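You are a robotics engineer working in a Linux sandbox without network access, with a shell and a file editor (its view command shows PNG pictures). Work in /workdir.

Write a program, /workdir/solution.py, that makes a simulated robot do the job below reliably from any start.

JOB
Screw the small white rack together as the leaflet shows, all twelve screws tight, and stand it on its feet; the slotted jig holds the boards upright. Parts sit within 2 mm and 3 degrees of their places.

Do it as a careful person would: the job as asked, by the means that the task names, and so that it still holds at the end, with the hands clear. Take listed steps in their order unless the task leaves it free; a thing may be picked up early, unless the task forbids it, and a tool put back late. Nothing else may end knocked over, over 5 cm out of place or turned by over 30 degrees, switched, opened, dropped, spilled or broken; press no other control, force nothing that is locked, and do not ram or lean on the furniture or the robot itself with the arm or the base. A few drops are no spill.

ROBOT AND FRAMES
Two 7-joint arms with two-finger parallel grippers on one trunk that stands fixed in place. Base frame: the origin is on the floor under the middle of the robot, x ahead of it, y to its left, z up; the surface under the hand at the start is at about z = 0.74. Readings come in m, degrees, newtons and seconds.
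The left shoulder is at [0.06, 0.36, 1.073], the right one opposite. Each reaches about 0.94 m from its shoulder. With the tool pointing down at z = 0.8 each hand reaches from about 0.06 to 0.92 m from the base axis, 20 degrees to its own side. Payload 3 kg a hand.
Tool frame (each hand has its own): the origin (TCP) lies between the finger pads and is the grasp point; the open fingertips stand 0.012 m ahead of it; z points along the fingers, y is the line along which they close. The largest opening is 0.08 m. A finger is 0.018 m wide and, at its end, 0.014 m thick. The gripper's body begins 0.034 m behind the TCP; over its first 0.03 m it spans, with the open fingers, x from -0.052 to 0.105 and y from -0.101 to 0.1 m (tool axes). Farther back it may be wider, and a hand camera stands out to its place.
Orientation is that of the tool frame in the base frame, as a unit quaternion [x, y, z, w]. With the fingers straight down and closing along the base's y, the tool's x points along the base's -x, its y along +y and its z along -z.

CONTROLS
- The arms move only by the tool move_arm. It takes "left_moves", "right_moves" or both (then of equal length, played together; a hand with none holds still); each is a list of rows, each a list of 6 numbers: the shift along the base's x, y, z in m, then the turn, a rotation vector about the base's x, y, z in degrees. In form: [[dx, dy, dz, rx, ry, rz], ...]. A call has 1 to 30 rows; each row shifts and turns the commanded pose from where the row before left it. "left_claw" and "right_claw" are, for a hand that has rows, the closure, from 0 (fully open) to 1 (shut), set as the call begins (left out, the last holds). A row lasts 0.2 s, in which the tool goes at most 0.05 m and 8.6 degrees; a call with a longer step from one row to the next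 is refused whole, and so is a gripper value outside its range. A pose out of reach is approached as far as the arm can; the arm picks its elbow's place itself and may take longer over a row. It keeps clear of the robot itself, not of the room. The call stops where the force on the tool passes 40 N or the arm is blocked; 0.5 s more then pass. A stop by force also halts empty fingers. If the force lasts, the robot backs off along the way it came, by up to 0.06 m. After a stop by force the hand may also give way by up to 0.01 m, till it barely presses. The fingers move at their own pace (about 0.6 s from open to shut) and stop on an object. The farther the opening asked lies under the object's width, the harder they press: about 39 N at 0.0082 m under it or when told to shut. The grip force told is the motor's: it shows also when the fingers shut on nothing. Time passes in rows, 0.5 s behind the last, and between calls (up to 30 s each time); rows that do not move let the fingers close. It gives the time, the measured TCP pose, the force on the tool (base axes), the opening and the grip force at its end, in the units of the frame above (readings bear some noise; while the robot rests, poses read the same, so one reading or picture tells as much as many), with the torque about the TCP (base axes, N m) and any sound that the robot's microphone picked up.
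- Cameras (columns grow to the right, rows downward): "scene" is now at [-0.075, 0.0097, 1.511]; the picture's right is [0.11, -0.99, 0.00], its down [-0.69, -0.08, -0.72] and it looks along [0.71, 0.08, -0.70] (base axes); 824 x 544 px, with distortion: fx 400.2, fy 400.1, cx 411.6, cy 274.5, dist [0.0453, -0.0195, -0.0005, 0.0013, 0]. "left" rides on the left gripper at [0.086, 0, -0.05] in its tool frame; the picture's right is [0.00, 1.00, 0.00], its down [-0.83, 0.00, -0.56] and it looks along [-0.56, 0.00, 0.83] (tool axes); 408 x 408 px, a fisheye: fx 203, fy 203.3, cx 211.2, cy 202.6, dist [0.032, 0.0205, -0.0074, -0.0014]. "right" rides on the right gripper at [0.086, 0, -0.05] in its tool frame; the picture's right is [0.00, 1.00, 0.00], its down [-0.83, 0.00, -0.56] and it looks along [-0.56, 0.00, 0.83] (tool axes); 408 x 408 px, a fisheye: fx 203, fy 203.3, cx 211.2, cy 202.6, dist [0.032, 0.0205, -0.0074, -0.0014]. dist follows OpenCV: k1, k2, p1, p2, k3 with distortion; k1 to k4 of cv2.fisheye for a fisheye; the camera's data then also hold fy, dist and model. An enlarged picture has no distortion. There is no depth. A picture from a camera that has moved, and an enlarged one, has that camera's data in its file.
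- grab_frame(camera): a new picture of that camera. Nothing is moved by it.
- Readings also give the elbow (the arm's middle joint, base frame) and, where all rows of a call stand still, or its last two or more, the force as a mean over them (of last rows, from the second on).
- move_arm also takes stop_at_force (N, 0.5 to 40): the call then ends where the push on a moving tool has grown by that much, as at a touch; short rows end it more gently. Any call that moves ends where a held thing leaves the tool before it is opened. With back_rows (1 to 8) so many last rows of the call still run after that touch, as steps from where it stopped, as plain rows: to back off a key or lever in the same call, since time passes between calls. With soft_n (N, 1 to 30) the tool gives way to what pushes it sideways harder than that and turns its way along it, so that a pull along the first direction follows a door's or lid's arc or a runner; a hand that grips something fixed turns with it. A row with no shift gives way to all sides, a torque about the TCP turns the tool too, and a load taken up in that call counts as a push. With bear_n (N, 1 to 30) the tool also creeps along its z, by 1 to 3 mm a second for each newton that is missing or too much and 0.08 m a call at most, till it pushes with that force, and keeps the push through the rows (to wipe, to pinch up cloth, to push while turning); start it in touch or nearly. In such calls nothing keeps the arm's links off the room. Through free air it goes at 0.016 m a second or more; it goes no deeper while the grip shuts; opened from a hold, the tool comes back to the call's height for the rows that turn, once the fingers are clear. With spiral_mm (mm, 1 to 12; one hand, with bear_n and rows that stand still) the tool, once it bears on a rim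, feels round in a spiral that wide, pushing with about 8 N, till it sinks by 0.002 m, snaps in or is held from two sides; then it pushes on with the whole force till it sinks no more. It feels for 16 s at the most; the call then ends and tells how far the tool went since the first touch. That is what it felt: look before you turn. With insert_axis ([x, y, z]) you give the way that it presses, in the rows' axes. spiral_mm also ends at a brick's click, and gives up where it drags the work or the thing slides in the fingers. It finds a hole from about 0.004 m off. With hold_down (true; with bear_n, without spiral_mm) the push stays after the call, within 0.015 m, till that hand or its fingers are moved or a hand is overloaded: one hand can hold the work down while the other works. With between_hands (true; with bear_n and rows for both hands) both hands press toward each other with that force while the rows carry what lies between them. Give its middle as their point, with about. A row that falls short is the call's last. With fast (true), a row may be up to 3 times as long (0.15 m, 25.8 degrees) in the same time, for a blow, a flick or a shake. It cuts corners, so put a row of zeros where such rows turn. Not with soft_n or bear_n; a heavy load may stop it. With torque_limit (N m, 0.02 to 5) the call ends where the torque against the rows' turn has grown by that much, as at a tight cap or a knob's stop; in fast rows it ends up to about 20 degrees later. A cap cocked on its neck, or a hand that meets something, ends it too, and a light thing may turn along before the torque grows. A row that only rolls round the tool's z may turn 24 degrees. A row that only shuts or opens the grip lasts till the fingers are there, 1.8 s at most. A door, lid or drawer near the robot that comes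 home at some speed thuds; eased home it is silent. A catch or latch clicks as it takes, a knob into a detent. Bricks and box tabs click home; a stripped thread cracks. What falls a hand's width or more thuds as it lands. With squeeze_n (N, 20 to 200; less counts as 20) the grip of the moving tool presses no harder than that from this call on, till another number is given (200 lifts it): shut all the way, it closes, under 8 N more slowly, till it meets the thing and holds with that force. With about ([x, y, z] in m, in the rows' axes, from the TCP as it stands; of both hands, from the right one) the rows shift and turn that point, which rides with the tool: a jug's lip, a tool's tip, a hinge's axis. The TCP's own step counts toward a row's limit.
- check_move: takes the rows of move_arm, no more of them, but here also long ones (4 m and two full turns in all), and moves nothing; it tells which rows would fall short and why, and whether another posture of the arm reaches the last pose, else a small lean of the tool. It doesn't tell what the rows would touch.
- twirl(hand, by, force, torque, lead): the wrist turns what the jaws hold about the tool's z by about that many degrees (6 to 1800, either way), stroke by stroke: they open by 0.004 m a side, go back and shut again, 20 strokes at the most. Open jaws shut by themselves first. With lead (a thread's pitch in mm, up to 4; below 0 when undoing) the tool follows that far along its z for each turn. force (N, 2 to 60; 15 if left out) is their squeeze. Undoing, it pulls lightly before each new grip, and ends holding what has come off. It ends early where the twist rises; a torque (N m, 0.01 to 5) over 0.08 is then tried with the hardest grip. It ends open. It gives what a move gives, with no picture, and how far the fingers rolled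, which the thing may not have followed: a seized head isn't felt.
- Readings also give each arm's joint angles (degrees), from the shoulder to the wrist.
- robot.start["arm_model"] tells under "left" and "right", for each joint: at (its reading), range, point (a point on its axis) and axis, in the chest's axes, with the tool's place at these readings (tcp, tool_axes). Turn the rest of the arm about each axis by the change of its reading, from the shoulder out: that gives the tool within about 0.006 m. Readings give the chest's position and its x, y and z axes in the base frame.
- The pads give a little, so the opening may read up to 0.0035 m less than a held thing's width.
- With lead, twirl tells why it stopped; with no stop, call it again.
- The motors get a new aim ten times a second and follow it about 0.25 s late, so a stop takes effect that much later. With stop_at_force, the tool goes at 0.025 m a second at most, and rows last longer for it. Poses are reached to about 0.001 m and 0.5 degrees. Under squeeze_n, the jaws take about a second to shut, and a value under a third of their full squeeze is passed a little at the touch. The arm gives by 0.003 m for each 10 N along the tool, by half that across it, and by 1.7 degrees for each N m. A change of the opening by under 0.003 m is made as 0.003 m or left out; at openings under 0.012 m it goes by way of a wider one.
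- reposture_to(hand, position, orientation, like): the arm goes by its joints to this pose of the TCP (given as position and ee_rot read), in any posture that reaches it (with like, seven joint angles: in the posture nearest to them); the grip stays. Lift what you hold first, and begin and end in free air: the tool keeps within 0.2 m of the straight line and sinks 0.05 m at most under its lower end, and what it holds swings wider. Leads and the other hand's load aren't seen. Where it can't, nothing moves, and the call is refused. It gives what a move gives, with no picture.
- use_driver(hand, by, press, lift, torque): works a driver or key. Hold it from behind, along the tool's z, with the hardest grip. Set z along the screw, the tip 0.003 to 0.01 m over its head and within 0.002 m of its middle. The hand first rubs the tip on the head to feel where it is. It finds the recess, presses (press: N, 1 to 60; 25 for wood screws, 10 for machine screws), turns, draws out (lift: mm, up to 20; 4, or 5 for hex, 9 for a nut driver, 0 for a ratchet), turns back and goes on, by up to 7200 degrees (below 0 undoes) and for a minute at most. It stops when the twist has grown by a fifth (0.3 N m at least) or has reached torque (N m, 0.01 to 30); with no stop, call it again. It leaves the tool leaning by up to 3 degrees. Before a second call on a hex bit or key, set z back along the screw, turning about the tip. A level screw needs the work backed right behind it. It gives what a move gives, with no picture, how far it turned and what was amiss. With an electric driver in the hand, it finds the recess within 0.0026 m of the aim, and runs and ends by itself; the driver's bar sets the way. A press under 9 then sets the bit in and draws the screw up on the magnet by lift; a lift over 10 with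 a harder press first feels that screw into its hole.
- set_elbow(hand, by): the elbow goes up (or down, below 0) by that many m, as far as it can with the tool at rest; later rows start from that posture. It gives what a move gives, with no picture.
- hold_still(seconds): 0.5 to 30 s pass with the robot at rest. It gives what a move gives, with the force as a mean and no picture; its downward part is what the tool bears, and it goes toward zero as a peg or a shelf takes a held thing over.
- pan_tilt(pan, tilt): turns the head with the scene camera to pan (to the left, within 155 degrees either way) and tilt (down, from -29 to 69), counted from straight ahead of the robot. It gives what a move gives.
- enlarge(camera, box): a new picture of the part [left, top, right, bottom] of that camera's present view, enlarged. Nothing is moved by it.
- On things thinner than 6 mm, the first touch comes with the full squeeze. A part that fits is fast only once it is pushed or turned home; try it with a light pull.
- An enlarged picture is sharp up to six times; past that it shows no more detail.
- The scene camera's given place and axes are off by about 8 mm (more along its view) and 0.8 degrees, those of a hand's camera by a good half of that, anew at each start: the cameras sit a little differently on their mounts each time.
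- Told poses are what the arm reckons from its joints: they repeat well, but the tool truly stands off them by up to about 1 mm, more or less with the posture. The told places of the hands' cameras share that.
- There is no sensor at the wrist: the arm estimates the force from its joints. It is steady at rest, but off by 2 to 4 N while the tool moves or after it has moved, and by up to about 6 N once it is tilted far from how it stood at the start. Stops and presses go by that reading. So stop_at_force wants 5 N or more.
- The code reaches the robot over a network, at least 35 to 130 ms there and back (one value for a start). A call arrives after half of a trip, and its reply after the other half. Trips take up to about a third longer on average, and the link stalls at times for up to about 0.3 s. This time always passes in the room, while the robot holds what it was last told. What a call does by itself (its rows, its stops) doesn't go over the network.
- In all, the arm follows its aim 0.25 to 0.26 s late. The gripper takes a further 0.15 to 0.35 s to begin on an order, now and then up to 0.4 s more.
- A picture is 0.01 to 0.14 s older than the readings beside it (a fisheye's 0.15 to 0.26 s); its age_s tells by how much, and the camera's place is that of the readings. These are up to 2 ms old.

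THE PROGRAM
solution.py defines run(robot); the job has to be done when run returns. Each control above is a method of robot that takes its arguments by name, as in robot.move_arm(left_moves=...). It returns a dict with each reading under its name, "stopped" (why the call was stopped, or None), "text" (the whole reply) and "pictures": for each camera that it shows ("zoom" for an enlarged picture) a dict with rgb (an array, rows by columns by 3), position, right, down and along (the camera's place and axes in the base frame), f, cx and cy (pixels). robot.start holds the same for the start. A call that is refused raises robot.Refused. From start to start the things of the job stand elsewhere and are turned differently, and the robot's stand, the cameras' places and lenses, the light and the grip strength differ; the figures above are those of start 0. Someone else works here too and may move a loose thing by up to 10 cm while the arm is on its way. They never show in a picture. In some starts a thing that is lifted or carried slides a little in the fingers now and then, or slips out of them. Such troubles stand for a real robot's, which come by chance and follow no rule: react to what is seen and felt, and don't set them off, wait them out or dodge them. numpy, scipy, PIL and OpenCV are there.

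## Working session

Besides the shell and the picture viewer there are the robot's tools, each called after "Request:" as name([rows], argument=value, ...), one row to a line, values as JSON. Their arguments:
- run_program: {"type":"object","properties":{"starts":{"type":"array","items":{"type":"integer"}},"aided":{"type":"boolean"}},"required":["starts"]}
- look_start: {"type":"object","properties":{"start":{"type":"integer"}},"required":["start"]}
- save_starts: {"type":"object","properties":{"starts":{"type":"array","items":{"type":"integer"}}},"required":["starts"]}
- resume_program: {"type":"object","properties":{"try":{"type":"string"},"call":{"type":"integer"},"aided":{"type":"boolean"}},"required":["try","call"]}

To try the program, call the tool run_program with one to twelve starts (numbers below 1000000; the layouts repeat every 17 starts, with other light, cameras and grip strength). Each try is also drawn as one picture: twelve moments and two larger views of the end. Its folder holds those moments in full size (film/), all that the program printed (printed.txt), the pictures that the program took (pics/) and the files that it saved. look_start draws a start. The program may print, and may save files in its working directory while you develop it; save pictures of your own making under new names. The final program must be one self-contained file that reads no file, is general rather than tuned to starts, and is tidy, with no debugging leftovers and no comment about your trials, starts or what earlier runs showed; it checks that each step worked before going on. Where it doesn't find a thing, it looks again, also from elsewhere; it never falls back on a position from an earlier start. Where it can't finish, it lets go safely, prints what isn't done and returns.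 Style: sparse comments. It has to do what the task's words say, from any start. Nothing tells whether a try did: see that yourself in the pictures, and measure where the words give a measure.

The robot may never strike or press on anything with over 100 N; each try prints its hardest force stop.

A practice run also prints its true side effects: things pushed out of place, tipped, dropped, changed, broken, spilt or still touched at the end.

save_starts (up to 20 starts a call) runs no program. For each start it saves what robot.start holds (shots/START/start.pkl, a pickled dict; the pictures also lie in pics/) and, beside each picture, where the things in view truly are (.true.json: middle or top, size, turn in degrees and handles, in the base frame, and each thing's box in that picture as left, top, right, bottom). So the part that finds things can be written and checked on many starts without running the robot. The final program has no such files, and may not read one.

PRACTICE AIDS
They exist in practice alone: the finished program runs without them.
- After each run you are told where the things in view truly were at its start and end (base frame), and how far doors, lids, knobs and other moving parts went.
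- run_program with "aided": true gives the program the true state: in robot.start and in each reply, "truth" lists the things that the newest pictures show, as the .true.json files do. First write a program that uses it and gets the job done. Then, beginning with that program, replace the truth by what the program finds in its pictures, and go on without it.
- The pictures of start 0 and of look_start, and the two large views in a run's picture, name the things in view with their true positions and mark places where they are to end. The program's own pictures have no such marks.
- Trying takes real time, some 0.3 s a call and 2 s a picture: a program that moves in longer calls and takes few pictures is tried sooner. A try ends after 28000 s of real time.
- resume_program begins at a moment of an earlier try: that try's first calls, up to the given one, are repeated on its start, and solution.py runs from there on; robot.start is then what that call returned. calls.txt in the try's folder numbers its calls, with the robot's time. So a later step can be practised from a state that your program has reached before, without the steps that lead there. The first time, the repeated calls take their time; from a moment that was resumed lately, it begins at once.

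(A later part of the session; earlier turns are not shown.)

View /tmp/a.png

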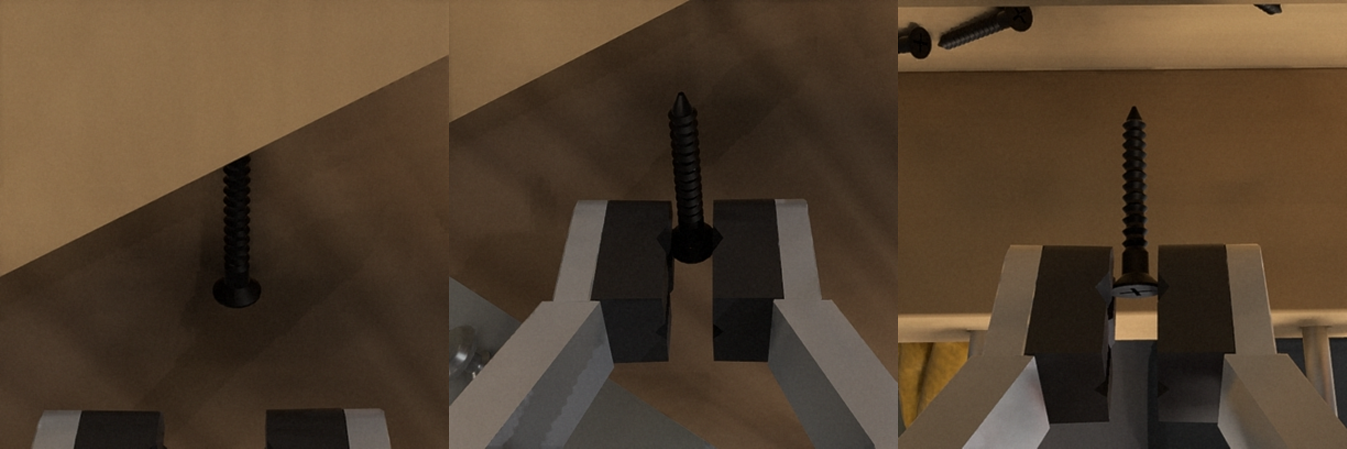

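```bash
cd /workdir; wc -l src/*.py dev/*; cat src/a_geometry.py src/b_arm.py
```

```text
  186 src/a_geometry.py
  234 src/b_arm.py
   56 src/c_view.py
  120 src/d_shapes.py
  195 src/e_find.py
  111 src/e_screws.py
  197 src/f_bench.py
  138 src/g_stock.py
  136 src/h_parts.py
  138 src/i_screws.py
    3 dev/b.sh
   26 dev/bench0.py
    3 dev/e.sh
   33 dev/kin0.py
   78 dev/lib0.py
   11 dev/mont.py
   12 dev/more0.py
   37 dev/off.py
   49 dev/rec.py
   27 dev/view0.py
    2 dev/x.sh
 1792 total
"""Assemble the desk rack: boards into the jig, frames on top, twelve screws, then stand it up."""
import itertools

import cv2
import numpy as np
from scipy.optimize import least_squares
from scipy.spatial.transform import Rotation

X, Y, Z = np.eye(3)


class Trouble(Exception):
    """A step did not work out."""


class Bump(Trouble):
    """A move was stopped or fell short."""


class Lost(Trouble):
    """The held thing left the fingers."""


# ---------------------------------------------------------------- geometry

def unit(v):
    v = np.asarray(v, float)
    return v / np.linalg.norm(v, axis=-1, keepdims=True)


def wrap(degrees, period=360):
    return (degrees + period / 2) % period - period / 2


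def spin(degrees):
    return Rotation.from_rotvec(np.asarray(degrees, float), degrees=True).as_matrix()


def spin_of(matrix):
    return Rotation.from_matrix(matrix).as_rotvec(degrees=True)


def spin_between(a, b):
    axis = np.cross(unit(a), unit(b))
    sine = np.linalg.norm(axis)
    return spin(axis / max(sine, 1e-12) * np.degrees(np.arctan2(sine, unit(a) @ unit(b))))


def heading(v):
    return np.degrees(np.arctan2(v[1], v[0]))


def level(yaw):
    return np.array([np.cos(np.radians(yaw)), np.sin(np.radians(yaw)), 0.0])


def attitude(yaw=0, tilt=0, roll=0):
    """Fingers down, pitched toward the heading; with roll 0 the camera is on the near side."""
    return spin(Z * yaw) @ spin(-Y * tilt) @ np.diag([-1.0, 1, -1]) @ spin(Z * roll)


class Pose:
    def __init__(self, p=(0, 0, 0), R=None):
        self.p = np.array(p, float)
        self.R = np.eye(3) if R is None else np.array(R, float)

    @staticmethod
    def flat(x, y, z, yaw):
        return Pose((x, y, z), spin(Z * yaw))

    @staticmethod
    def holding(local, place, R):
        """The pose with axes R that has its point `local` at `place`."""
        return Pose(np.asarray(place) - R @ np.asarray(local), R)

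    def __call__(self, points):
        return self.p + np.asarray(points, float) @ self.R.T

    def __matmul__(self, other):
        return Pose(self(other.p), self.R @ other.R)

    def __add__(self, shift):
        return Pose(self.p + shift, self.R)

    def __sub__(self, shift):
        return Pose(self.p - shift, self.R)

    @property
    def yaw(self):
        return heading(self.R[:, 0])

    def local(self, points):
        return (np.asarray(points, float) - self.p) @ self.R

    def inverse(self):
        return Pose(-self.p @ self.R, self.R.T)

    def at_height(self, z):
        return Pose((self.p[0], self.p[1], z), self.R)

    def turned(self, R, about=None):
        about = self.p if about is None else about
        return Pose(about + R @ (self.p - about), R @ self.R)

    def nudged(self, six):
        """Shifted (m) and turned (degrees) in its own axes."""
        return self @ Pose(six[:3], spin(six[3:]))

    def apart(self, other):
        return np.linalg.norm(other.p - self.p), np.linalg.norm(spin_of(other.R @ self.R.T))

    def toward(self, other, step, turn, about=(0, 0, 0)):
        """Poses on the way to another; the own point `about` goes straight."""
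        start, end, twist = self(about), other(about), spin_of(other.R @ self.R.T)
        angle = np.linalg.norm(twist)
        way = np.linalg.norm(end - start) + np.radians(angle) * np.linalg.norm(about)
        count = max(1, int(np.ceil(max(way / step, angle / turn))))
        return [Pose.holding(about, start + (end - start) * k, spin(twist * k) @ self.R)
                for k in np.arange(1, count + 1) / count]


class Boxes:
    """Oriented boxes: middles, axes and half sizes."""

    def __init__(self, *spans):
        spans = np.array(spans, float).reshape(-1, 3, 2)
        self.c, self.h = spans.mean(2), np.ptp(spans, axis=2) / 2
        self.R = np.tile(np.eye(3), (len(spans), 1, 1))

    @staticmethod
    def of(c, R, h):
        boxes = Boxes()
        boxes.c, boxes.R, boxes.h = c, R, h
        return boxes

    def __add__(self, other):
        return Boxes.of(*(np.concatenate([getattr(self, k), getattr(other, k)]) for k in 'cRh'))

    def at(self, pose):
        return Boxes.of(pose(self.c), pose.R @ self.R, self.h)

    def grown(self, margin):
        return Boxes.of(self.c, self.R, self.h + margin)

    def corners(self):
        signs = np.array(list(itertools.product((-1, 1), repeat=3)))
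        return (self.c[:, None] + np.einsum('bij,bkj->bki', self.R, self.h[:, None] * signs)).reshape(-1, 3)

    def gap(self, other):
        """A lower bound of the distance to the other boxes, by separating axes."""
        if not len(self.c) or not len(other.c):
            return 1.0
        C = np.einsum('aki,bkj->abij', self.R, other.R)
        t = np.einsum('aki,abk->abi', self.R, other.c[None] - self.c[:, None])
        A, ha, hb = abs(C), self.h[:, None], other.h[None]
        gaps = np.maximum((abs(t) - ha - (A * hb[:, :, None]).sum(3)).max(2),
                          (abs((C * t[..., None]).sum(2)) - hb - (A * ha[..., None]).sum(2)).max(2))
        a, b = np.nonzero(gaps < 0.03)
        if len(a):
            C, A, t, ha, hb = C[a, b], A[a, b], t[a, b, :, None], self.h[a, :, None], other.h[b, None]
            i, j = [1, 2, 0], [2, 0, 1]
            cross = (abs(t[:, j] * C[:, i] - t[:, i] * C[:, j]) - ha[:, i] * A[:, j] - ha[:, j] * A[:, i]
                     - hb[..., i] * A[..., j] - hb[..., j] * A[..., i])
            sine = np.sqrt(np.maximum(1 - C * C, 0))
            cross = np.where(sine > 0.02, cross / np.maximum(sine, 0.02), -1)
            gaps[a, b] = np.maximum(gaps[a, b], cross.max((1, 2)))
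        return gaps.min()

    def edges(self):
        """Each edge as its two ends and the outward normals of its two faces."""
        found = []
        for c, R, h in zip(self.c, self.R, self.h):
            for axis, s, t in itertools.product(range(3), (-1, 1), (-1, 1)):
                i, j = (axis + 1) % 3, (axis + 2) % 3
                middle = c + s * h[i] * R[:, i] + t * h[j] * R[:, j]
                found.append([middle - h[axis] * R[:, axis], middle + h[axis] * R[:, axis], s * R[:, i], t * R[:, j]])
        return np.array(found)

    def hide(self, eye, points):
        """Which of the points lie behind a box, seen from the eye."""
        start = np.einsum('bki,bk->bi', self.R, eye - self.c)[None]
        way = np.einsum('bki,nk->nbi', self.R, points - eye)
        way = np.where(abs(way) < 1e-9, 1e-9, way)
        near, far = (-self.h + 3e-4 - start) / way, (self.h - 3e-4 - start) / way
        enter, leave = np.minimum(near, far).max(2), np.maximum(near, far).min(2)
        return ((enter < leave) & (enter < 1) & (leave > 0)).any(1)


# ---------------------------------------------------------------- the arms

JOINT_RANGE = np.array([[-164, 164], [-99, 99], [-164, 164], [38, 174], [-164, 164], [-33, 179], [-209, 119.0]])
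UPPER_ARM, FOREARM, WRIST = np.array([[0.0825, 0, 0.316], [-0.0825, 0, 0.384], [-0.088, 0, 0.207]])
FINGERTIP = 0.012
OPEN = 0.08
CAMERA = Pose((0.0863, 0, -0.0506), spin(-Y * 34.24) @ spin(Z * 90))
HAND = Boxes([(-0.023, 0.023), (-0.104, 0.104), (-0.07, -0.034)],
             [(-0.031, 0.031), (-0.104, 0.104), (-0.125, -0.07)],
             [(-0.053, -0.02), (-0.018, 0.018), (-0.084, -0.044)],
             [(0.02, 0.085), (-0.009, 0.009), (-0.1, -0.068)],
             [(-0.046, 0.046), (-0.046, 0.046), (-0.3, -0.11)],
             [(-0.075, 0.075), (-0.1, 0.1), (-0.16, -0.11)]
             ) + Boxes([(-0.0135, 0.0135), (-0.0135, 0.0135), (-0.026, 0.0)]).at(CAMERA)


def fingers(width):
    spans = [[(-0.009, 0.009), (0, 0.0148), (-0.006, FINGERTIP)],
             [(-0.01, 0.01), (0, 0.02), (-0.016, -0.006)],
             [(-0.0105, 0.0105), (0, 0.026), (-0.034, -0.016)]]
    one = Boxes(*spans).at(Pose(Y * width / 2))
    return one + one.at(Pose(R=spin(Z * 180)))


def reach_down(R):
    """How far the fingers reach below the TCP in this attitude."""
    return -fingers(0).at(Pose(R=R)).corners()[:, 2].min()


def turn_z(angle):
    c, s, zero = np.cos(angle), np.sin(angle), np.zeros_like(angle)
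    return np.stack([c, -s, zero, s, c, zero, zero, zero, zero + 1], -1).reshape(np.shape(angle) + (3, 3))


def turn_y(angle):
    c, s, zero = np.cos(angle), np.sin(angle), np.zeros_like(angle)
    return np.stack([c, zero, s, zero, zero + 1, zero, -s, zero, c], -1).reshape(np.shape(angle) + (3, 3))


class Linkage:
    """Kinematics of one arm; sign is +1 for the right one."""

    def __init__(self, sign):
        self.sign = sign
        self.shoulder = np.array([0.06, -0.36 * sign, 1.073])

    def frames(self, joints):
        q, s = np.radians(joints), self.sign
        upper = turn_z(s * q[0]) @ turn_y(q[1]) @ turn_z(s * q[2])
        fore = upper @ turn_y(q[3])
        last = fore @ turn_z(s * q[4]) @ turn_y(q[5])
        elbow = self.shoulder + upper @ UPPER_ARM
        wrist = elbow + fore @ FOREARM
        return (Pose(wrist, fore), Pose(wrist, fore @ turn_z(s * q[4])), Pose(wrist, last),
                Pose(wrist + last @ WRIST, last @ turn_z(s * q[6])))

    def boxes(self, joints):
        fore, tube, last, _ = self.frames(joints)
        side = sorted(self.sign * np.array([-0.06, 0.125]))
        return (Boxes([(-0.06, 0.15), (-0.08, 0.08), (-0.45, -0.22)]).at(fore)
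                + Boxes([(-0.058, 0.058), side, (-0.24, 0.055)]).at(tube)
                + Boxes([(-0.09, 0.05), (-0.05, 0.05), (-0.05, 0.055)]).at(last))

    def postures(self, pose, margin=4):
        """All joint sets that reach the pose, one for each step of the last joint."""
        s, q7 = self.sign, np.radians(np.arange(-208, 119, 1.0))
        last = pose.R @ turn_z(-s * q7)
        back = np.einsum('nij,ni->nj', last, self.shoulder - pose.p + last @ WRIST)
        a, b = np.linalg.norm(UPPER_ARM), np.linalg.norm(FOREARM)
        cosine = ((back * back).sum(1) - a * a - b * b) / (2 * a * b)
        q4 = np.arccos(np.clip(cosine, -1, 1)) + np.arcsin(UPPER_ARM[0] / a) - np.arcsin(FOREARM[0] / b)
        seen = -FOREARM - turn_y(-q4) @ UPPER_ARM
        share = seen[:, 2] / np.hypot(back[:, 0], back[:, 2])
        good = (abs(cosine) < 1) & (abs(share) < 1)
        q7, last, back, q4, seen, share = (v[good] for v in (q7, last, back, q4, seen, share))
        found = []
        for branch in (1, -1):
            q6 = np.arctan2(-back[:, 0], back[:, 2]) + branch * np.arccos(share)
            u = np.einsum('nij,nj->ni', turn_y(q6), back)
            q5 = np.arctan2(seen[:, 1], seen[:, 0]) - np.arctan2(u[:, 1], u[:, 0])
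            upper = last @ turn_y(-q6) @ turn_z(-q5) @ turn_y(-q4)
            for e in (1, -1):
                found.append(np.c_[s * np.arctan2(e * upper[:, 1, 2], e * upper[:, 0, 2]),
                                   e * np.arccos(np.clip(upper[:, 2, 2], -1, 1)),
                                   s * np.arctan2(e * upper[:, 2, 1], -e * upper[:, 2, 0]), q4, s * q5, q6, q7])
        joints = np.degrees(np.vstack(found))
        joints[:, :6] = wrap(joints[:, :6])
        return joints[((joints > JOINT_RANGE[:, 0] + margin) & (joints < JOINT_RANGE[:, 1] - margin)).all(1)]

    def easy(self, pose, margin=4):
        """The posture with the elbow up and the wrist unflipped, or None."""
        joints = self.postures(pose, margin)
        joints = joints[(abs(joints[:, 4]) < 75) & (abs(joints[:, 2]) < 50) & (abs(joints[:, 0]) < 75)]
        return joints[(joints[:, 2] ** 2 + 0.1 * joints[:, 4] ** 2).argmin()] if len(joints) else None

    def roomy(self, pose):
        """Postures far from the joints' limits and from a straight wrist, the best first."""
        joints = self.postures(pose)
        slack = np.minimum(joints - JOINT_RANGE[:, 0], JOINT_RANGE[:, 1] - joints)
        cost = ((np.maximum(30 - slack, 0) ** 2).sum(1) + np.maximum(30 - joints[:, 5], 0) ** 2
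                + 0.1 * joints[:, 2] ** 2 + 0.05 * joints[:, 0] ** 2)
        return joints[cost.argsort()]

    def nearest(self, pose, start):
        joints = self.postures(pose, 1)
        return joints[((joints - start) ** 2).sum(1).argmin()] if len(joints) else None


class Arm:
    def __init__(self, bench, side):
        self.bench, self.side = bench, side
        self.links = Linkage(1 if side == 'right' else -1)
        self.mount = CAMERA
        self.held, self.grip, self.held_width = None, Pose(), 0.0
        self.offset = np.zeros(3)
        self.aim = self.told

    def reading(self, name):
        return self.bench.state[f'{self.side}_{name}']

    @property
    def told(self):
        return Pose(self.offset + self.reading('position'), Rotation.from_quat(self.reading('ee_rot')).as_matrix())

    @property
    def joints(self):
        return np.array(self.reading('joint angles'))

    @property
    def flipped(self):
        return abs(self.joints[4]) > 85 or abs(self.joints[2]) > 60

    @property
    def width(self):
        return self.reading('grip_width')

    @property
    def force(self):
        return np.array(self.reading('ft_force'))

    def hand(self, pose, width=None, load=True):
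        load = self.held.shape.solid.at(self.grip) if self.held and load else Boxes()
        return (HAND + fingers(self.width if width is None else width) + load).at(pose)

    def carrying(self, pose):
        """The tool pose that puts the held thing at a pose."""
        return pose @ self.grip.inverse()

    def check_hold(self):
        if self.held:
            self.held.pose = self.told @ self.grip
            if self.width < 0.55 * self.held_width:
                name, self.held = self.held.shape.name, None
                raise Lost(f'the {name} slipped from the {self.side} hand')

    def take(self, thing, width, slack=0.004, **options):
        """Shut the fingers on a thing that is so wide."""
        self.move(width=0, **options)
        if not width - slack < self.width < width + slack / 2:
            raise Trouble(f'the fingers missed the {thing.shape.name} (opening {self.width * 1000:.1f} mm)')
        self.held, self.grip, self.held_width = thing, self.told.inverse() @ thing.pose, self.width

    def release(self, width):
        self.check_hold()
        self.held = None
        self.move(width=width)

    def body(self):
        return self.hand(self.told) + self.links.boxes(self.joints)

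    def move(self, *poses, width=None, step=0.045, turn=8.0, rest=0, about=(0, 0, 0), feel=False, **options):
        """Go through the poses. With `feel`, a stop is told instead of raised."""
        path = [self.aim]
        for pose in poses:
            path += path[-1].toward(pose, step, turn, about)
        rows = [[*map(float, b.p - a.p), *map(float, spin_of(b.R @ a.R.T))] for a, b in zip(path, path[1:])]
        rows += [[0.0] * 6] * max(rest, 0 if rows else 1)
        if width is not None:
            options[f'{self.side}_claw'] = float(np.clip(1 - width / OPEN, 0, 1))
        for first in range(0, len(rows), 30):
            stopped = self.bench.call('move_arm', **{f'{self.side}_moves': rows[first:first + 30]}, **options)['stopped']
            self.aim = self.told if stopped else path[min(first + 30, len(path) - 1)]
            self.check_hold()
            if stopped:
                if feel:
                    return stopped
                raise Bump(stopped)
        distance, angle = self.aim.apart(self.told)
        if not feel and (distance > 0.012 or angle > 5):
            self.aim = self.told
            raise Bump(f'the {self.side} arm fell short by {distance * 1000:.0f} mm, {angle:.0f} degrees')
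        return None

    def settle(self, goal, within=0.0005, tries=4, about=(0, 0, 0), lever=0.1):
        """Close in on a pose by the steady camera data; gives what is left of the error."""
        for attempt in range(tries + 1):
            now = self.exact()
            shift, twist = goal(about) - now(about), spin_of(goal.R @ now.R.T)
            error = np.linalg.norm(shift * [1, 1, 0.4]) + lever * np.radians(np.linalg.norm(twist)) / 2
            if error < within or attempt == tries:
                return error
            gain = 1 if error > 0.002 else 0.8
            self.move(self.aim.turned(spin(twist * gain), self.aim(about)) + shift * gain, step=0.01, rest=2, about=about)

    def back_off(self, shift, **options):
        """Leave a contact, where the commanded pose has run ahead of the tool."""
        self.move(self.aim + shift, feel=True, **options)
        self.aim = self.told

    def reposture(self, pose, joints):
        reply = self.bench.call('reposture_to', hand=self.side, position=(pose.p - self.offset).tolist(),
                                orientation=Rotation.from_matrix(pose.R).as_quat().tolist(), like=joints.tolist())
        self.aim = self.told
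        self.check_hold()
        if reply['stopped']:
            raise Bump(reply['stopped'])

    def look(self, points, pad=8):
        """An enlarged picture of the hand camera that takes in the points."""
        lens = self.bench.lens[self.side]
        local = (self.told @ self.mount).local(np.reshape(points, (-1, 3)))
        radius = np.hypot(local[:, 0], local[:, 1]) + 1e-9
        angle = np.minimum(np.arctan2(radius, local[:, 2]), 1.2)
        angle *= 1 + sum(k * angle ** (2 * n + 2) for n, k in enumerate(lens['dist']))
        pixels = np.array([lens['cx'], lens['cy']]) + lens['f'] * local[:, :2] * (angle / radius)[:, None]
        view = View(self.bench.enlarge(self.side, pixels, pad), self.mount)
        self.offset += view.tool.p - self.told.p
        return view

    def exact(self):
        """The tool's pose by the camera's data, which are steadier than the readings."""
        return self.look(self.told(Z * FINGERTIP)).tool
```

```bash
cd /workdir; cat src/c_view.py src/d_shapes.py src/e_screws.py
```

```text
# ---------------------------------------------------------------- pictures

class View:
    """An undistorted picture with its camera's pose."""

    def __init__(self, picture, mount=None):
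        self.rgb = np.asarray(picture['rgb'])
        self.f, self.c = picture['f'], np.array([picture['cx'], picture['cy']])
        axes = np.c_[picture['right'], picture['down'], picture['along']]
        self.pose = Pose(picture['position'], Rotation.from_matrix(axes).as_matrix())
        self.tool = self.pose @ CAMERA.inverse()
        if mount is not None:
            self.pose = self.tool @ mount
        self.log = np.log(self.rgb.astype(np.float32) + 12)

    def project(self, points):
        local = self.pose.local(points)
        return self.c + self.f * local[..., :2] / np.maximum(local[..., 2:], 1e-4)

    def rays(self, pixels):
        flat = (np.asarray(pixels, float) - self.c) / self.f
        return unit(np.concatenate([flat, np.ones_like(flat[..., :1])], -1) @ self.pose.R.T)

    def hit(self, pixels, point, normal=Z):
        """Where the pixels' rays meet a plane."""
        rays = self.rays(pixels)
        return self.pose.p + rays * (((point - self.pose.p) @ normal) / (rays @ normal))[..., None]

    def sees(self, points, border=2):
        pixels = self.project(points)
        return ((pixels > border) & (pixels < np.array(self.rgb.shape[1::-1]) - 1 - border)).all(-1)

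    def scale(self, point):
        """Pixels to the metre at a point."""
        return self.f / self.pose.local(point)[..., 2]

    def sample(self, pixels, image=None):
        pixels = np.asarray(pixels, np.float32)
        return cv2.remap(self.log if image is None else image, pixels[..., 0], pixels[..., 1], cv2.INTER_LINEAR,
                         borderMode=cv2.BORDER_REPLICATE)

    def plan(self, points):
        """The picture (log of RGB) at a grid of points, smoothed to suit the grid."""
        rows, columns = points.shape[:2]
        pitch = np.linalg.norm(points[0, 1] - points[0, 0]) * abs(self.scale(points[rows // 2, columns // 2]))
        image = cv2.GaussianBlur(self.log, (0, 0), min(0.4 * pitch, 5)) if pitch > 1.3 else None
        return self.sample(self.project(points), image)


def grid(pose, half, pitch):
    """Points on the pose's xy plane; rows run along its y, columns along its x."""
    nx, ny = (int(round(h / pitch)) for h in np.broadcast_to(half, 2))
    y, x = np.mgrid[-ny:ny + 1, -nx:nx + 1] * pitch
    return pose(np.dstack([x, y, np.zeros_like(x)]))


# ---------------------------------------------------------------- the things

THICK = 0.014
BOARD_LENGTH, BOARD_WIDTH = 0.17, 0.095
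PITCH = 0.1
JIG_HEIGHT, SLOT_DEPTH = 0.04, 0.032
PLATE, BLOCK, STAND = 0.008, 0.028, 0.07
DRIVER_HOLE = np.array([0.093, 0.045, PLATE])
HAND_DRIVER = Boxes([(0.075, 0.112), (-0.063, -0.027), (STAND, 0.2)])
SCREW_LENGTH, HEAD_RADIUS, SHANK_RADIUS = 0.03, 0.00385, 0.00175


def loop(corners, z=0.0, closed=True):
    """Edges on an upward face, in the form of Boxes.edges."""
    corners = [np.array([*c, z]) for c in corners]
    return np.array([[a, b, Z, Z] for a, b in zip(corners, corners[1:] + corners[:closed])])


def line(a, b):
    return loop([a, b], closed=False)


def rectangle(x, y, z=0.0):
    return loop([(x[0], y[0]), (x[1], y[0]), (x[1], y[1]), (x[0], y[1])], z)


class Shape:
    """solid: for clearance; outline and stripes (light or dark): to search by; edges and holes: to measure by."""

    def __init__(self, name, solid, outline=np.zeros((0, 4, 3)), edges=None, stripes=None, holes=(), radius=0.0):
        self.name, self.solid, self.outline, self.edges = name, solid, outline, edges
        self.holes, self.radius = np.reshape(holes, (-1, 3)), radius
        self.cues = [('edge', outline[:, :2])] + [(kind, lines[:, :2]) for kind, lines in (stripes or {}).items()]
        if len(holes):
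            self.cues.append(('spot', np.stack([self.holes, self.holes + X * 1e-3], 1)))


class Thing:
    def __init__(self, shape, pose):
        self.shape, self.pose = shape, pose

    @property
    def solid(self):
        return self.shape.solid.at(self.pose)

    def corners(self, margin=0.01):
        return self.solid.grown(margin).corners()


def frame_shape(name, hand):
    """Origin on the outer face over the middle rung, x toward the top; the round corner is at y of sign `hand`."""
    def rail(inset):
        side, top, radius = 0.0625 - inset, 0.175 - inset, 0.05 - inset
        arc = [(0.125 + radius * np.sin(a), hand * (0.0125 + radius * np.cos(a))) for a in np.linspace(0, np.pi / 2, 7)]
        return loop([(-0.132, hand * side), *arc, (top, -hand * side), (-0.132, -hand * side)], closed=False)

    rungs = [line((u + side, -0.0485), (u + side, 0.0485)) for u in (-PITCH, 0, PITCH) for side in (-0.008, 0.008)]
    outline = np.vstack([rail(0), rail(THICK), *rungs])
    holes = [(u, v, 0) for u in (-PITCH, 0, PITCH) for v in (-0.028, 0.028)]
    depth = (-THICK, 0)
    solid = Boxes([(-0.135, 0.175), (0.0485, 0.0625), depth], [(-0.135, 0.175), (-0.0625, -0.0485), depth],
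                  [(0.135, 0.175), (-0.0625, 0.0625), depth],
                  *([(u - 0.008, u + 0.008), (-0.0485, 0.0485), depth] for u in (-PITCH, 0, PITCH)))
    return Shape(name, solid, outline, outline, {'light': rail(THICK / 2)}, holes, 0.0042)


def board_shape(name, places):
    """Boards on their long edge, origin in the middle, x along them."""
    length, top = (-BOARD_LENGTH / 2, BOARD_LENGTH / 2), BOARD_WIDTH / 2
    across = [(y - THICK / 2, y + THICK / 2) for y in places]
    solid = Boxes(*([length, y, (-top, top)] for y in across))
    tops = np.vstack([loop([(length[0], y), (length[1], y)], top, False) for y in places])
    return Shape(name, solid, np.vstack([rectangle(length, y, top) for y in across]), solid.edges(), {'light': tops})


def upright_shape(name, places):
    """Standing boards in the axes of a frame on them, origin in the middle of their upper ends."""
    across, wide = [(u - THICK / 2, u + THICK / 2) for u in places], (-BOARD_WIDTH / 2, BOARD_WIDTH / 2)
    edges = Boxes(*([u, wide, (-0.08, 0)] for u in across)).edges()
    return Shape(name, Boxes(*([u, wide, (-BOARD_LENGTH, 0)] for u in across)),
                 np.vstack([rectangle(u, wide) for u in across]), edges[edges[:, :2, 2].max(1) > -0.01])


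def jig_shape():
    """Origin in the middle of the top, slots along x."""
    solid = Boxes([(-0.06, 0.06), (-0.135, 0.135), (-JIG_HEIGHT, 0)])
    slots = np.vstack([rectangle((-0.049, 0.049), (y - 0.0085, y + 0.0085)) for y in (-PITCH, 0, PITCH)])
    shade = np.vstack([line((-0.045, y), (0.045, y)) for y in (-PITCH, 0, PITCH)])
    return Shape('jig', solid, np.vstack([rectangle((-0.06, 0.06), (-0.135, 0.135)), slots]),
                 np.vstack([solid.edges(), slots]), {'dark': shade})


def holder_shape():
    """Origin on the table under the middle, x toward the drivers."""
    block, stand = [(-0.1375, -0.0025), (-0.09, 0.09)], [(0.061, 0.125), (-0.08, 0.08)]
    solid = Boxes([(-0.145, 0.145), (-0.09, 0.09), (0, PLATE)], [*block, (PLATE, BLOCK)], [*stand, (PLATE, STAND)])
    holes = [(-0.07 + 0.045 * i, 0.045 * j, BLOCK) for i in (-1, 0, 1) for j in (-1.5, -0.5, 0.5, 1.5)]
    around = np.array([-0.005, 0.005])
    return Shape('holder', solid, np.vstack([rectangle(*block, BLOCK), rectangle(*stand, STAND)]), solid.edges(),
                 {'orange': rectangle(DRIVER_HOLE[0] + around, DRIVER_HOLE[1] + around, 0.17)}, holes, 0.00225)


def driver_shape():
    """The electric driver, origin at the tip of its bit, z toward the handle."""
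    body = Boxes([(-0.021, 0.021), (-0.021, 0.021), (0.112, 0.22)])
    solid = body + Boxes([(-0.028, 0.028), (-0.018, 0.018), (0.084, 0.112)], [(-0.006, 0.006), (-0.006, 0.006), (0, 0.084)])
    return Shape('driver', solid, rectangle((-0.021, 0.021), (-0.021, 0.021), 0.22), body.edges(),
                 {'orange': rectangle((-0.012, 0.012), (-0.012, 0.012), 0.22)})


FRAMES = frame_shape('first frame', -1), frame_shape('second frame', 1)
BOARD, BOARDS = board_shape('board', [0]), board_shape('boards', [-0.05, 0, 0.05])
SHELF, SHELVES = upright_shape('board', [0]), upright_shape('boards', [-PITCH, 0, PITCH])
JIG, HOLDER, DRIVER = jig_shape(), holder_shape(), driver_shape()
SCREW = Shape('screw', Boxes([(-HEAD_RADIUS, HEAD_RADIUS)] * 2 + [(-0.003, 0)],
                             [(-SHANK_RADIUS, SHANK_RADIUS)] * 2 + [(-SCREW_LENGTH, -0.003)]))
LADDER = Shape('frame', Boxes(), FRAMES[0].outline[abs(FRAMES[0].outline[:, :2, 0]).max(1) < 0.135], None,
               {'light': np.vstack([line((-0.13, v), (0.13, v)) for v in (-0.0555, 0.0555)])}, FRAMES[0].holes)


# ---------------------------------------------------------------- seeing screws

TIP = np.array([0, 0, -SCREW_LENGTH])


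def screw_at(head, tip):
    return Pose(head, spin_between(Z, np.subtract(head, tip) + 1e-9))


def screw_marks(view, shape, pose, reach, cover=Boxes()):
    """Marks on a screw's silhouette: the rim of the head, both sides of the shank and the tip."""
    eye = unit(pose.local(view.pose.p))
    side = unit(np.cross(Z, eye) + 1e-9)
    far = np.cross(Z, side) * np.sign(eye[2])
    points, outward = [], []
    for angle in np.radians(np.arange(-75, 76, 15)):
        spoke = far * np.cos(angle) + side * np.sin(angle)
        normal = np.cross(eye, np.cross(Z, spoke))
        points.append(spoke * HEAD_RADIUS - Z * 0.0005 * (eye[2] < 0))
        outward.append(normal * np.sign(normal @ (spoke + Z * 0.3)))
    slant = np.sqrt(1 - eye[2] ** 2)
    for depth, sign in itertools.product(np.arange(0.005, 0.026, 0.002), (-1, 1)):
        if depth * slant > HEAD_RADIUS * abs(eye[2]) + 0.001:
            points.append(side * sign * SHANK_RADIUS - Z * depth)
            outward.append(side * sign)
    if slant > 0.4:
        points += [TIP + Z * 0.0005] * 2
        outward += [eye * eye[2] - Z] * 2
    return trace(view, pose, np.array(points), unit(np.cross(outward, -eye)), reach, cover, dark=True)


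def darkness(view, points, pitch):
    plan = view.plan(points).mean(2)
    window = cv2.getStructuringElement(cv2.MORPH_ELLIPSE, (int(0.011 / pitch) | 1,) * 2)
    return np.clip((cv2.morphologyEx(plan, cv2.MORPH_BLACKHAT, window) - 0.15) / 0.5, 0, 1)


def screw_stencil(yaw, pitch):
    """A lying screw from above with its head in the middle, less its surroundings."""
    side = int(0.036 / pitch)
    y, x = np.mgrid[-side:side + 1, -side:side + 1] * pitch
    along, across = np.moveaxis(np.dstack([x, y]) @ spin(Z * yaw)[:2, :2], 2, 0)
    radius = np.interp(along, [-0.0008, 0, 0.001, 0.004, 0.025, SCREW_LENGTH],
                       [-1e-3, HEAD_RADIUS, HEAD_RADIUS, SHANK_RADIUS, SHANK_RADIUS, 0], right=-1e-3)
    body = np.float32(np.clip((radius - abs(across)) / pitch + 0.5, 0, 1) * (1 + (along < 0.004)))
    return (body - 0.7 * cv2.GaussianBlur(body, (0, 0), 0.002 / pitch)) / body.sum()


def lying_screws(views, centre, half, cover, pitch=0.0008):
    """Likely poses of screws that lie on the level of `centre`, with their scores."""
    points = grid(Pose(centre + Z * 0.0027), np.add(half, 0.036), pitch)
    total, count = np.zeros((2,) + points.shape[:2], np.float32)
    for view in views:
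        hidden = cover.hide(view.pose.p, points[::3, ::3].reshape(-1, 3)).reshape(points[::3, ::3].shape[:2])
        seen = view.sees(points, 4) & ~np.kron(hidden, np.ones((3, 3), bool))[:len(points), :points.shape[1]]
        total += darkness(view, points, pitch) * seen
        count += seen
    yaws = np.arange(0, 360, 7.5)
    scores = np.array([cv2.matchTemplate(total / np.maximum(count, 1), screw_stencil(yaw, pitch), cv2.TM_CCORR)
                       for yaw in yaws])
    best = scores.max(0)
    side = (len(points) - len(best)) // 2
    found = []
    for row, column in zip(*np.nonzero((best > 0.25) & (best >= cv2.dilate(best, np.ones((7, 7)))))):
        head, way = points[row + side, column + side], level(yaws[scores[:, row, column].argmax()])
        found.append((screw_at(head + Z * 0.001, head + way * SCREW_LENGTH - Z * 0.002), best[row, column]))
    return found


def likeness(views, pose, cover=Boxes()):
    """How much darker than their surroundings the parts of a screw at this pose are, from 0 to 1."""
    total, count = np.zeros((2, 10))
    for view in views:
        eye = unit(pose.local(view.pose.p))
        side, slant = unit(np.cross(Z, eye) + 1e-9), max(np.sqrt(1 - eye[2] ** 2), 0.3)
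        pairs = [(sign * side * inner - Z * depth, sign * side * outer - Z * depth) for sign in (-1, 1)
                 for depth, inner, outer in ((0.0007, 0.0027, 0.0055), (0.009, 0, 0.0034), (0.016, 0, 0.0034), (0.024, 0, 0.003))]
        pairs += [(-Z * 0.001, Z * (HEAD_RADIUS * abs(eye[2]) + 0.002) / slant), (TIP + Z * 0.004, TIP - Z * 0.003 / slant)]
        points = pose(np.array(pairs))
        seen = (view.sees(points) & ~cover.hide(view.pose.p, points[:, 0])[:, None]).all(1)
        tones = view.sample(view.project(points)).mean(2)
        total += np.clip((tones[:, 1] - tones[:, 0]) / 0.45, 0, 1) * seen
        count += seen
    weight = np.array([2, 1, 1, 1, 2, 1, 1, 1, 2, 2])
    return (total / np.maximum(count, 1)) @ weight / weight.sum()


def fit_screw(views, pose, cover=Boxes(), free=FREE[:5], reaches=(0.003, 0.0015, 0.0008)):
    """The pose that fits the views best, with its likeness."""
    near = [view for view in views if view.sees(pose(TIP / 2))]
    fitted = refine(SCREW, near, pose, free, reaches, screw_marks, cover)[0]
    return fitted, likeness(near, fitted, cover) * (fitted.apart(pose)[0] < 0.012)


def overlap(screw, other):
    """The share of a screw's length that runs inside another."""
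    distances = np.linalg.norm(screw(np.linspace(0, TIP, 11))[:, None] - other(np.linspace(0, TIP, 31)), axis=2)
    return (distances.min(1) < 0.003).mean()


def head_shows(views, head, cover=Boxes()):
    """How clearly the dark head of an upright screw shows at a place, from 0 to 1."""
    spokes = np.array([level(yaw) for yaw in range(0, 360, 20)])
    shares = []
    for view in views:
        if view.sees(head + spokes * 0.007).all() and not cover.hide(view.pose.p, head[None])[0]:
            inner, outer = view.sample(view.project(head + spokes * np.array([0.0022, 0.0065])[:, None, None])).mean(2)
            shares.append((np.median(outer) - inner > 0.35).mean())
    return np.mean(shares) if shares else 0.0
```

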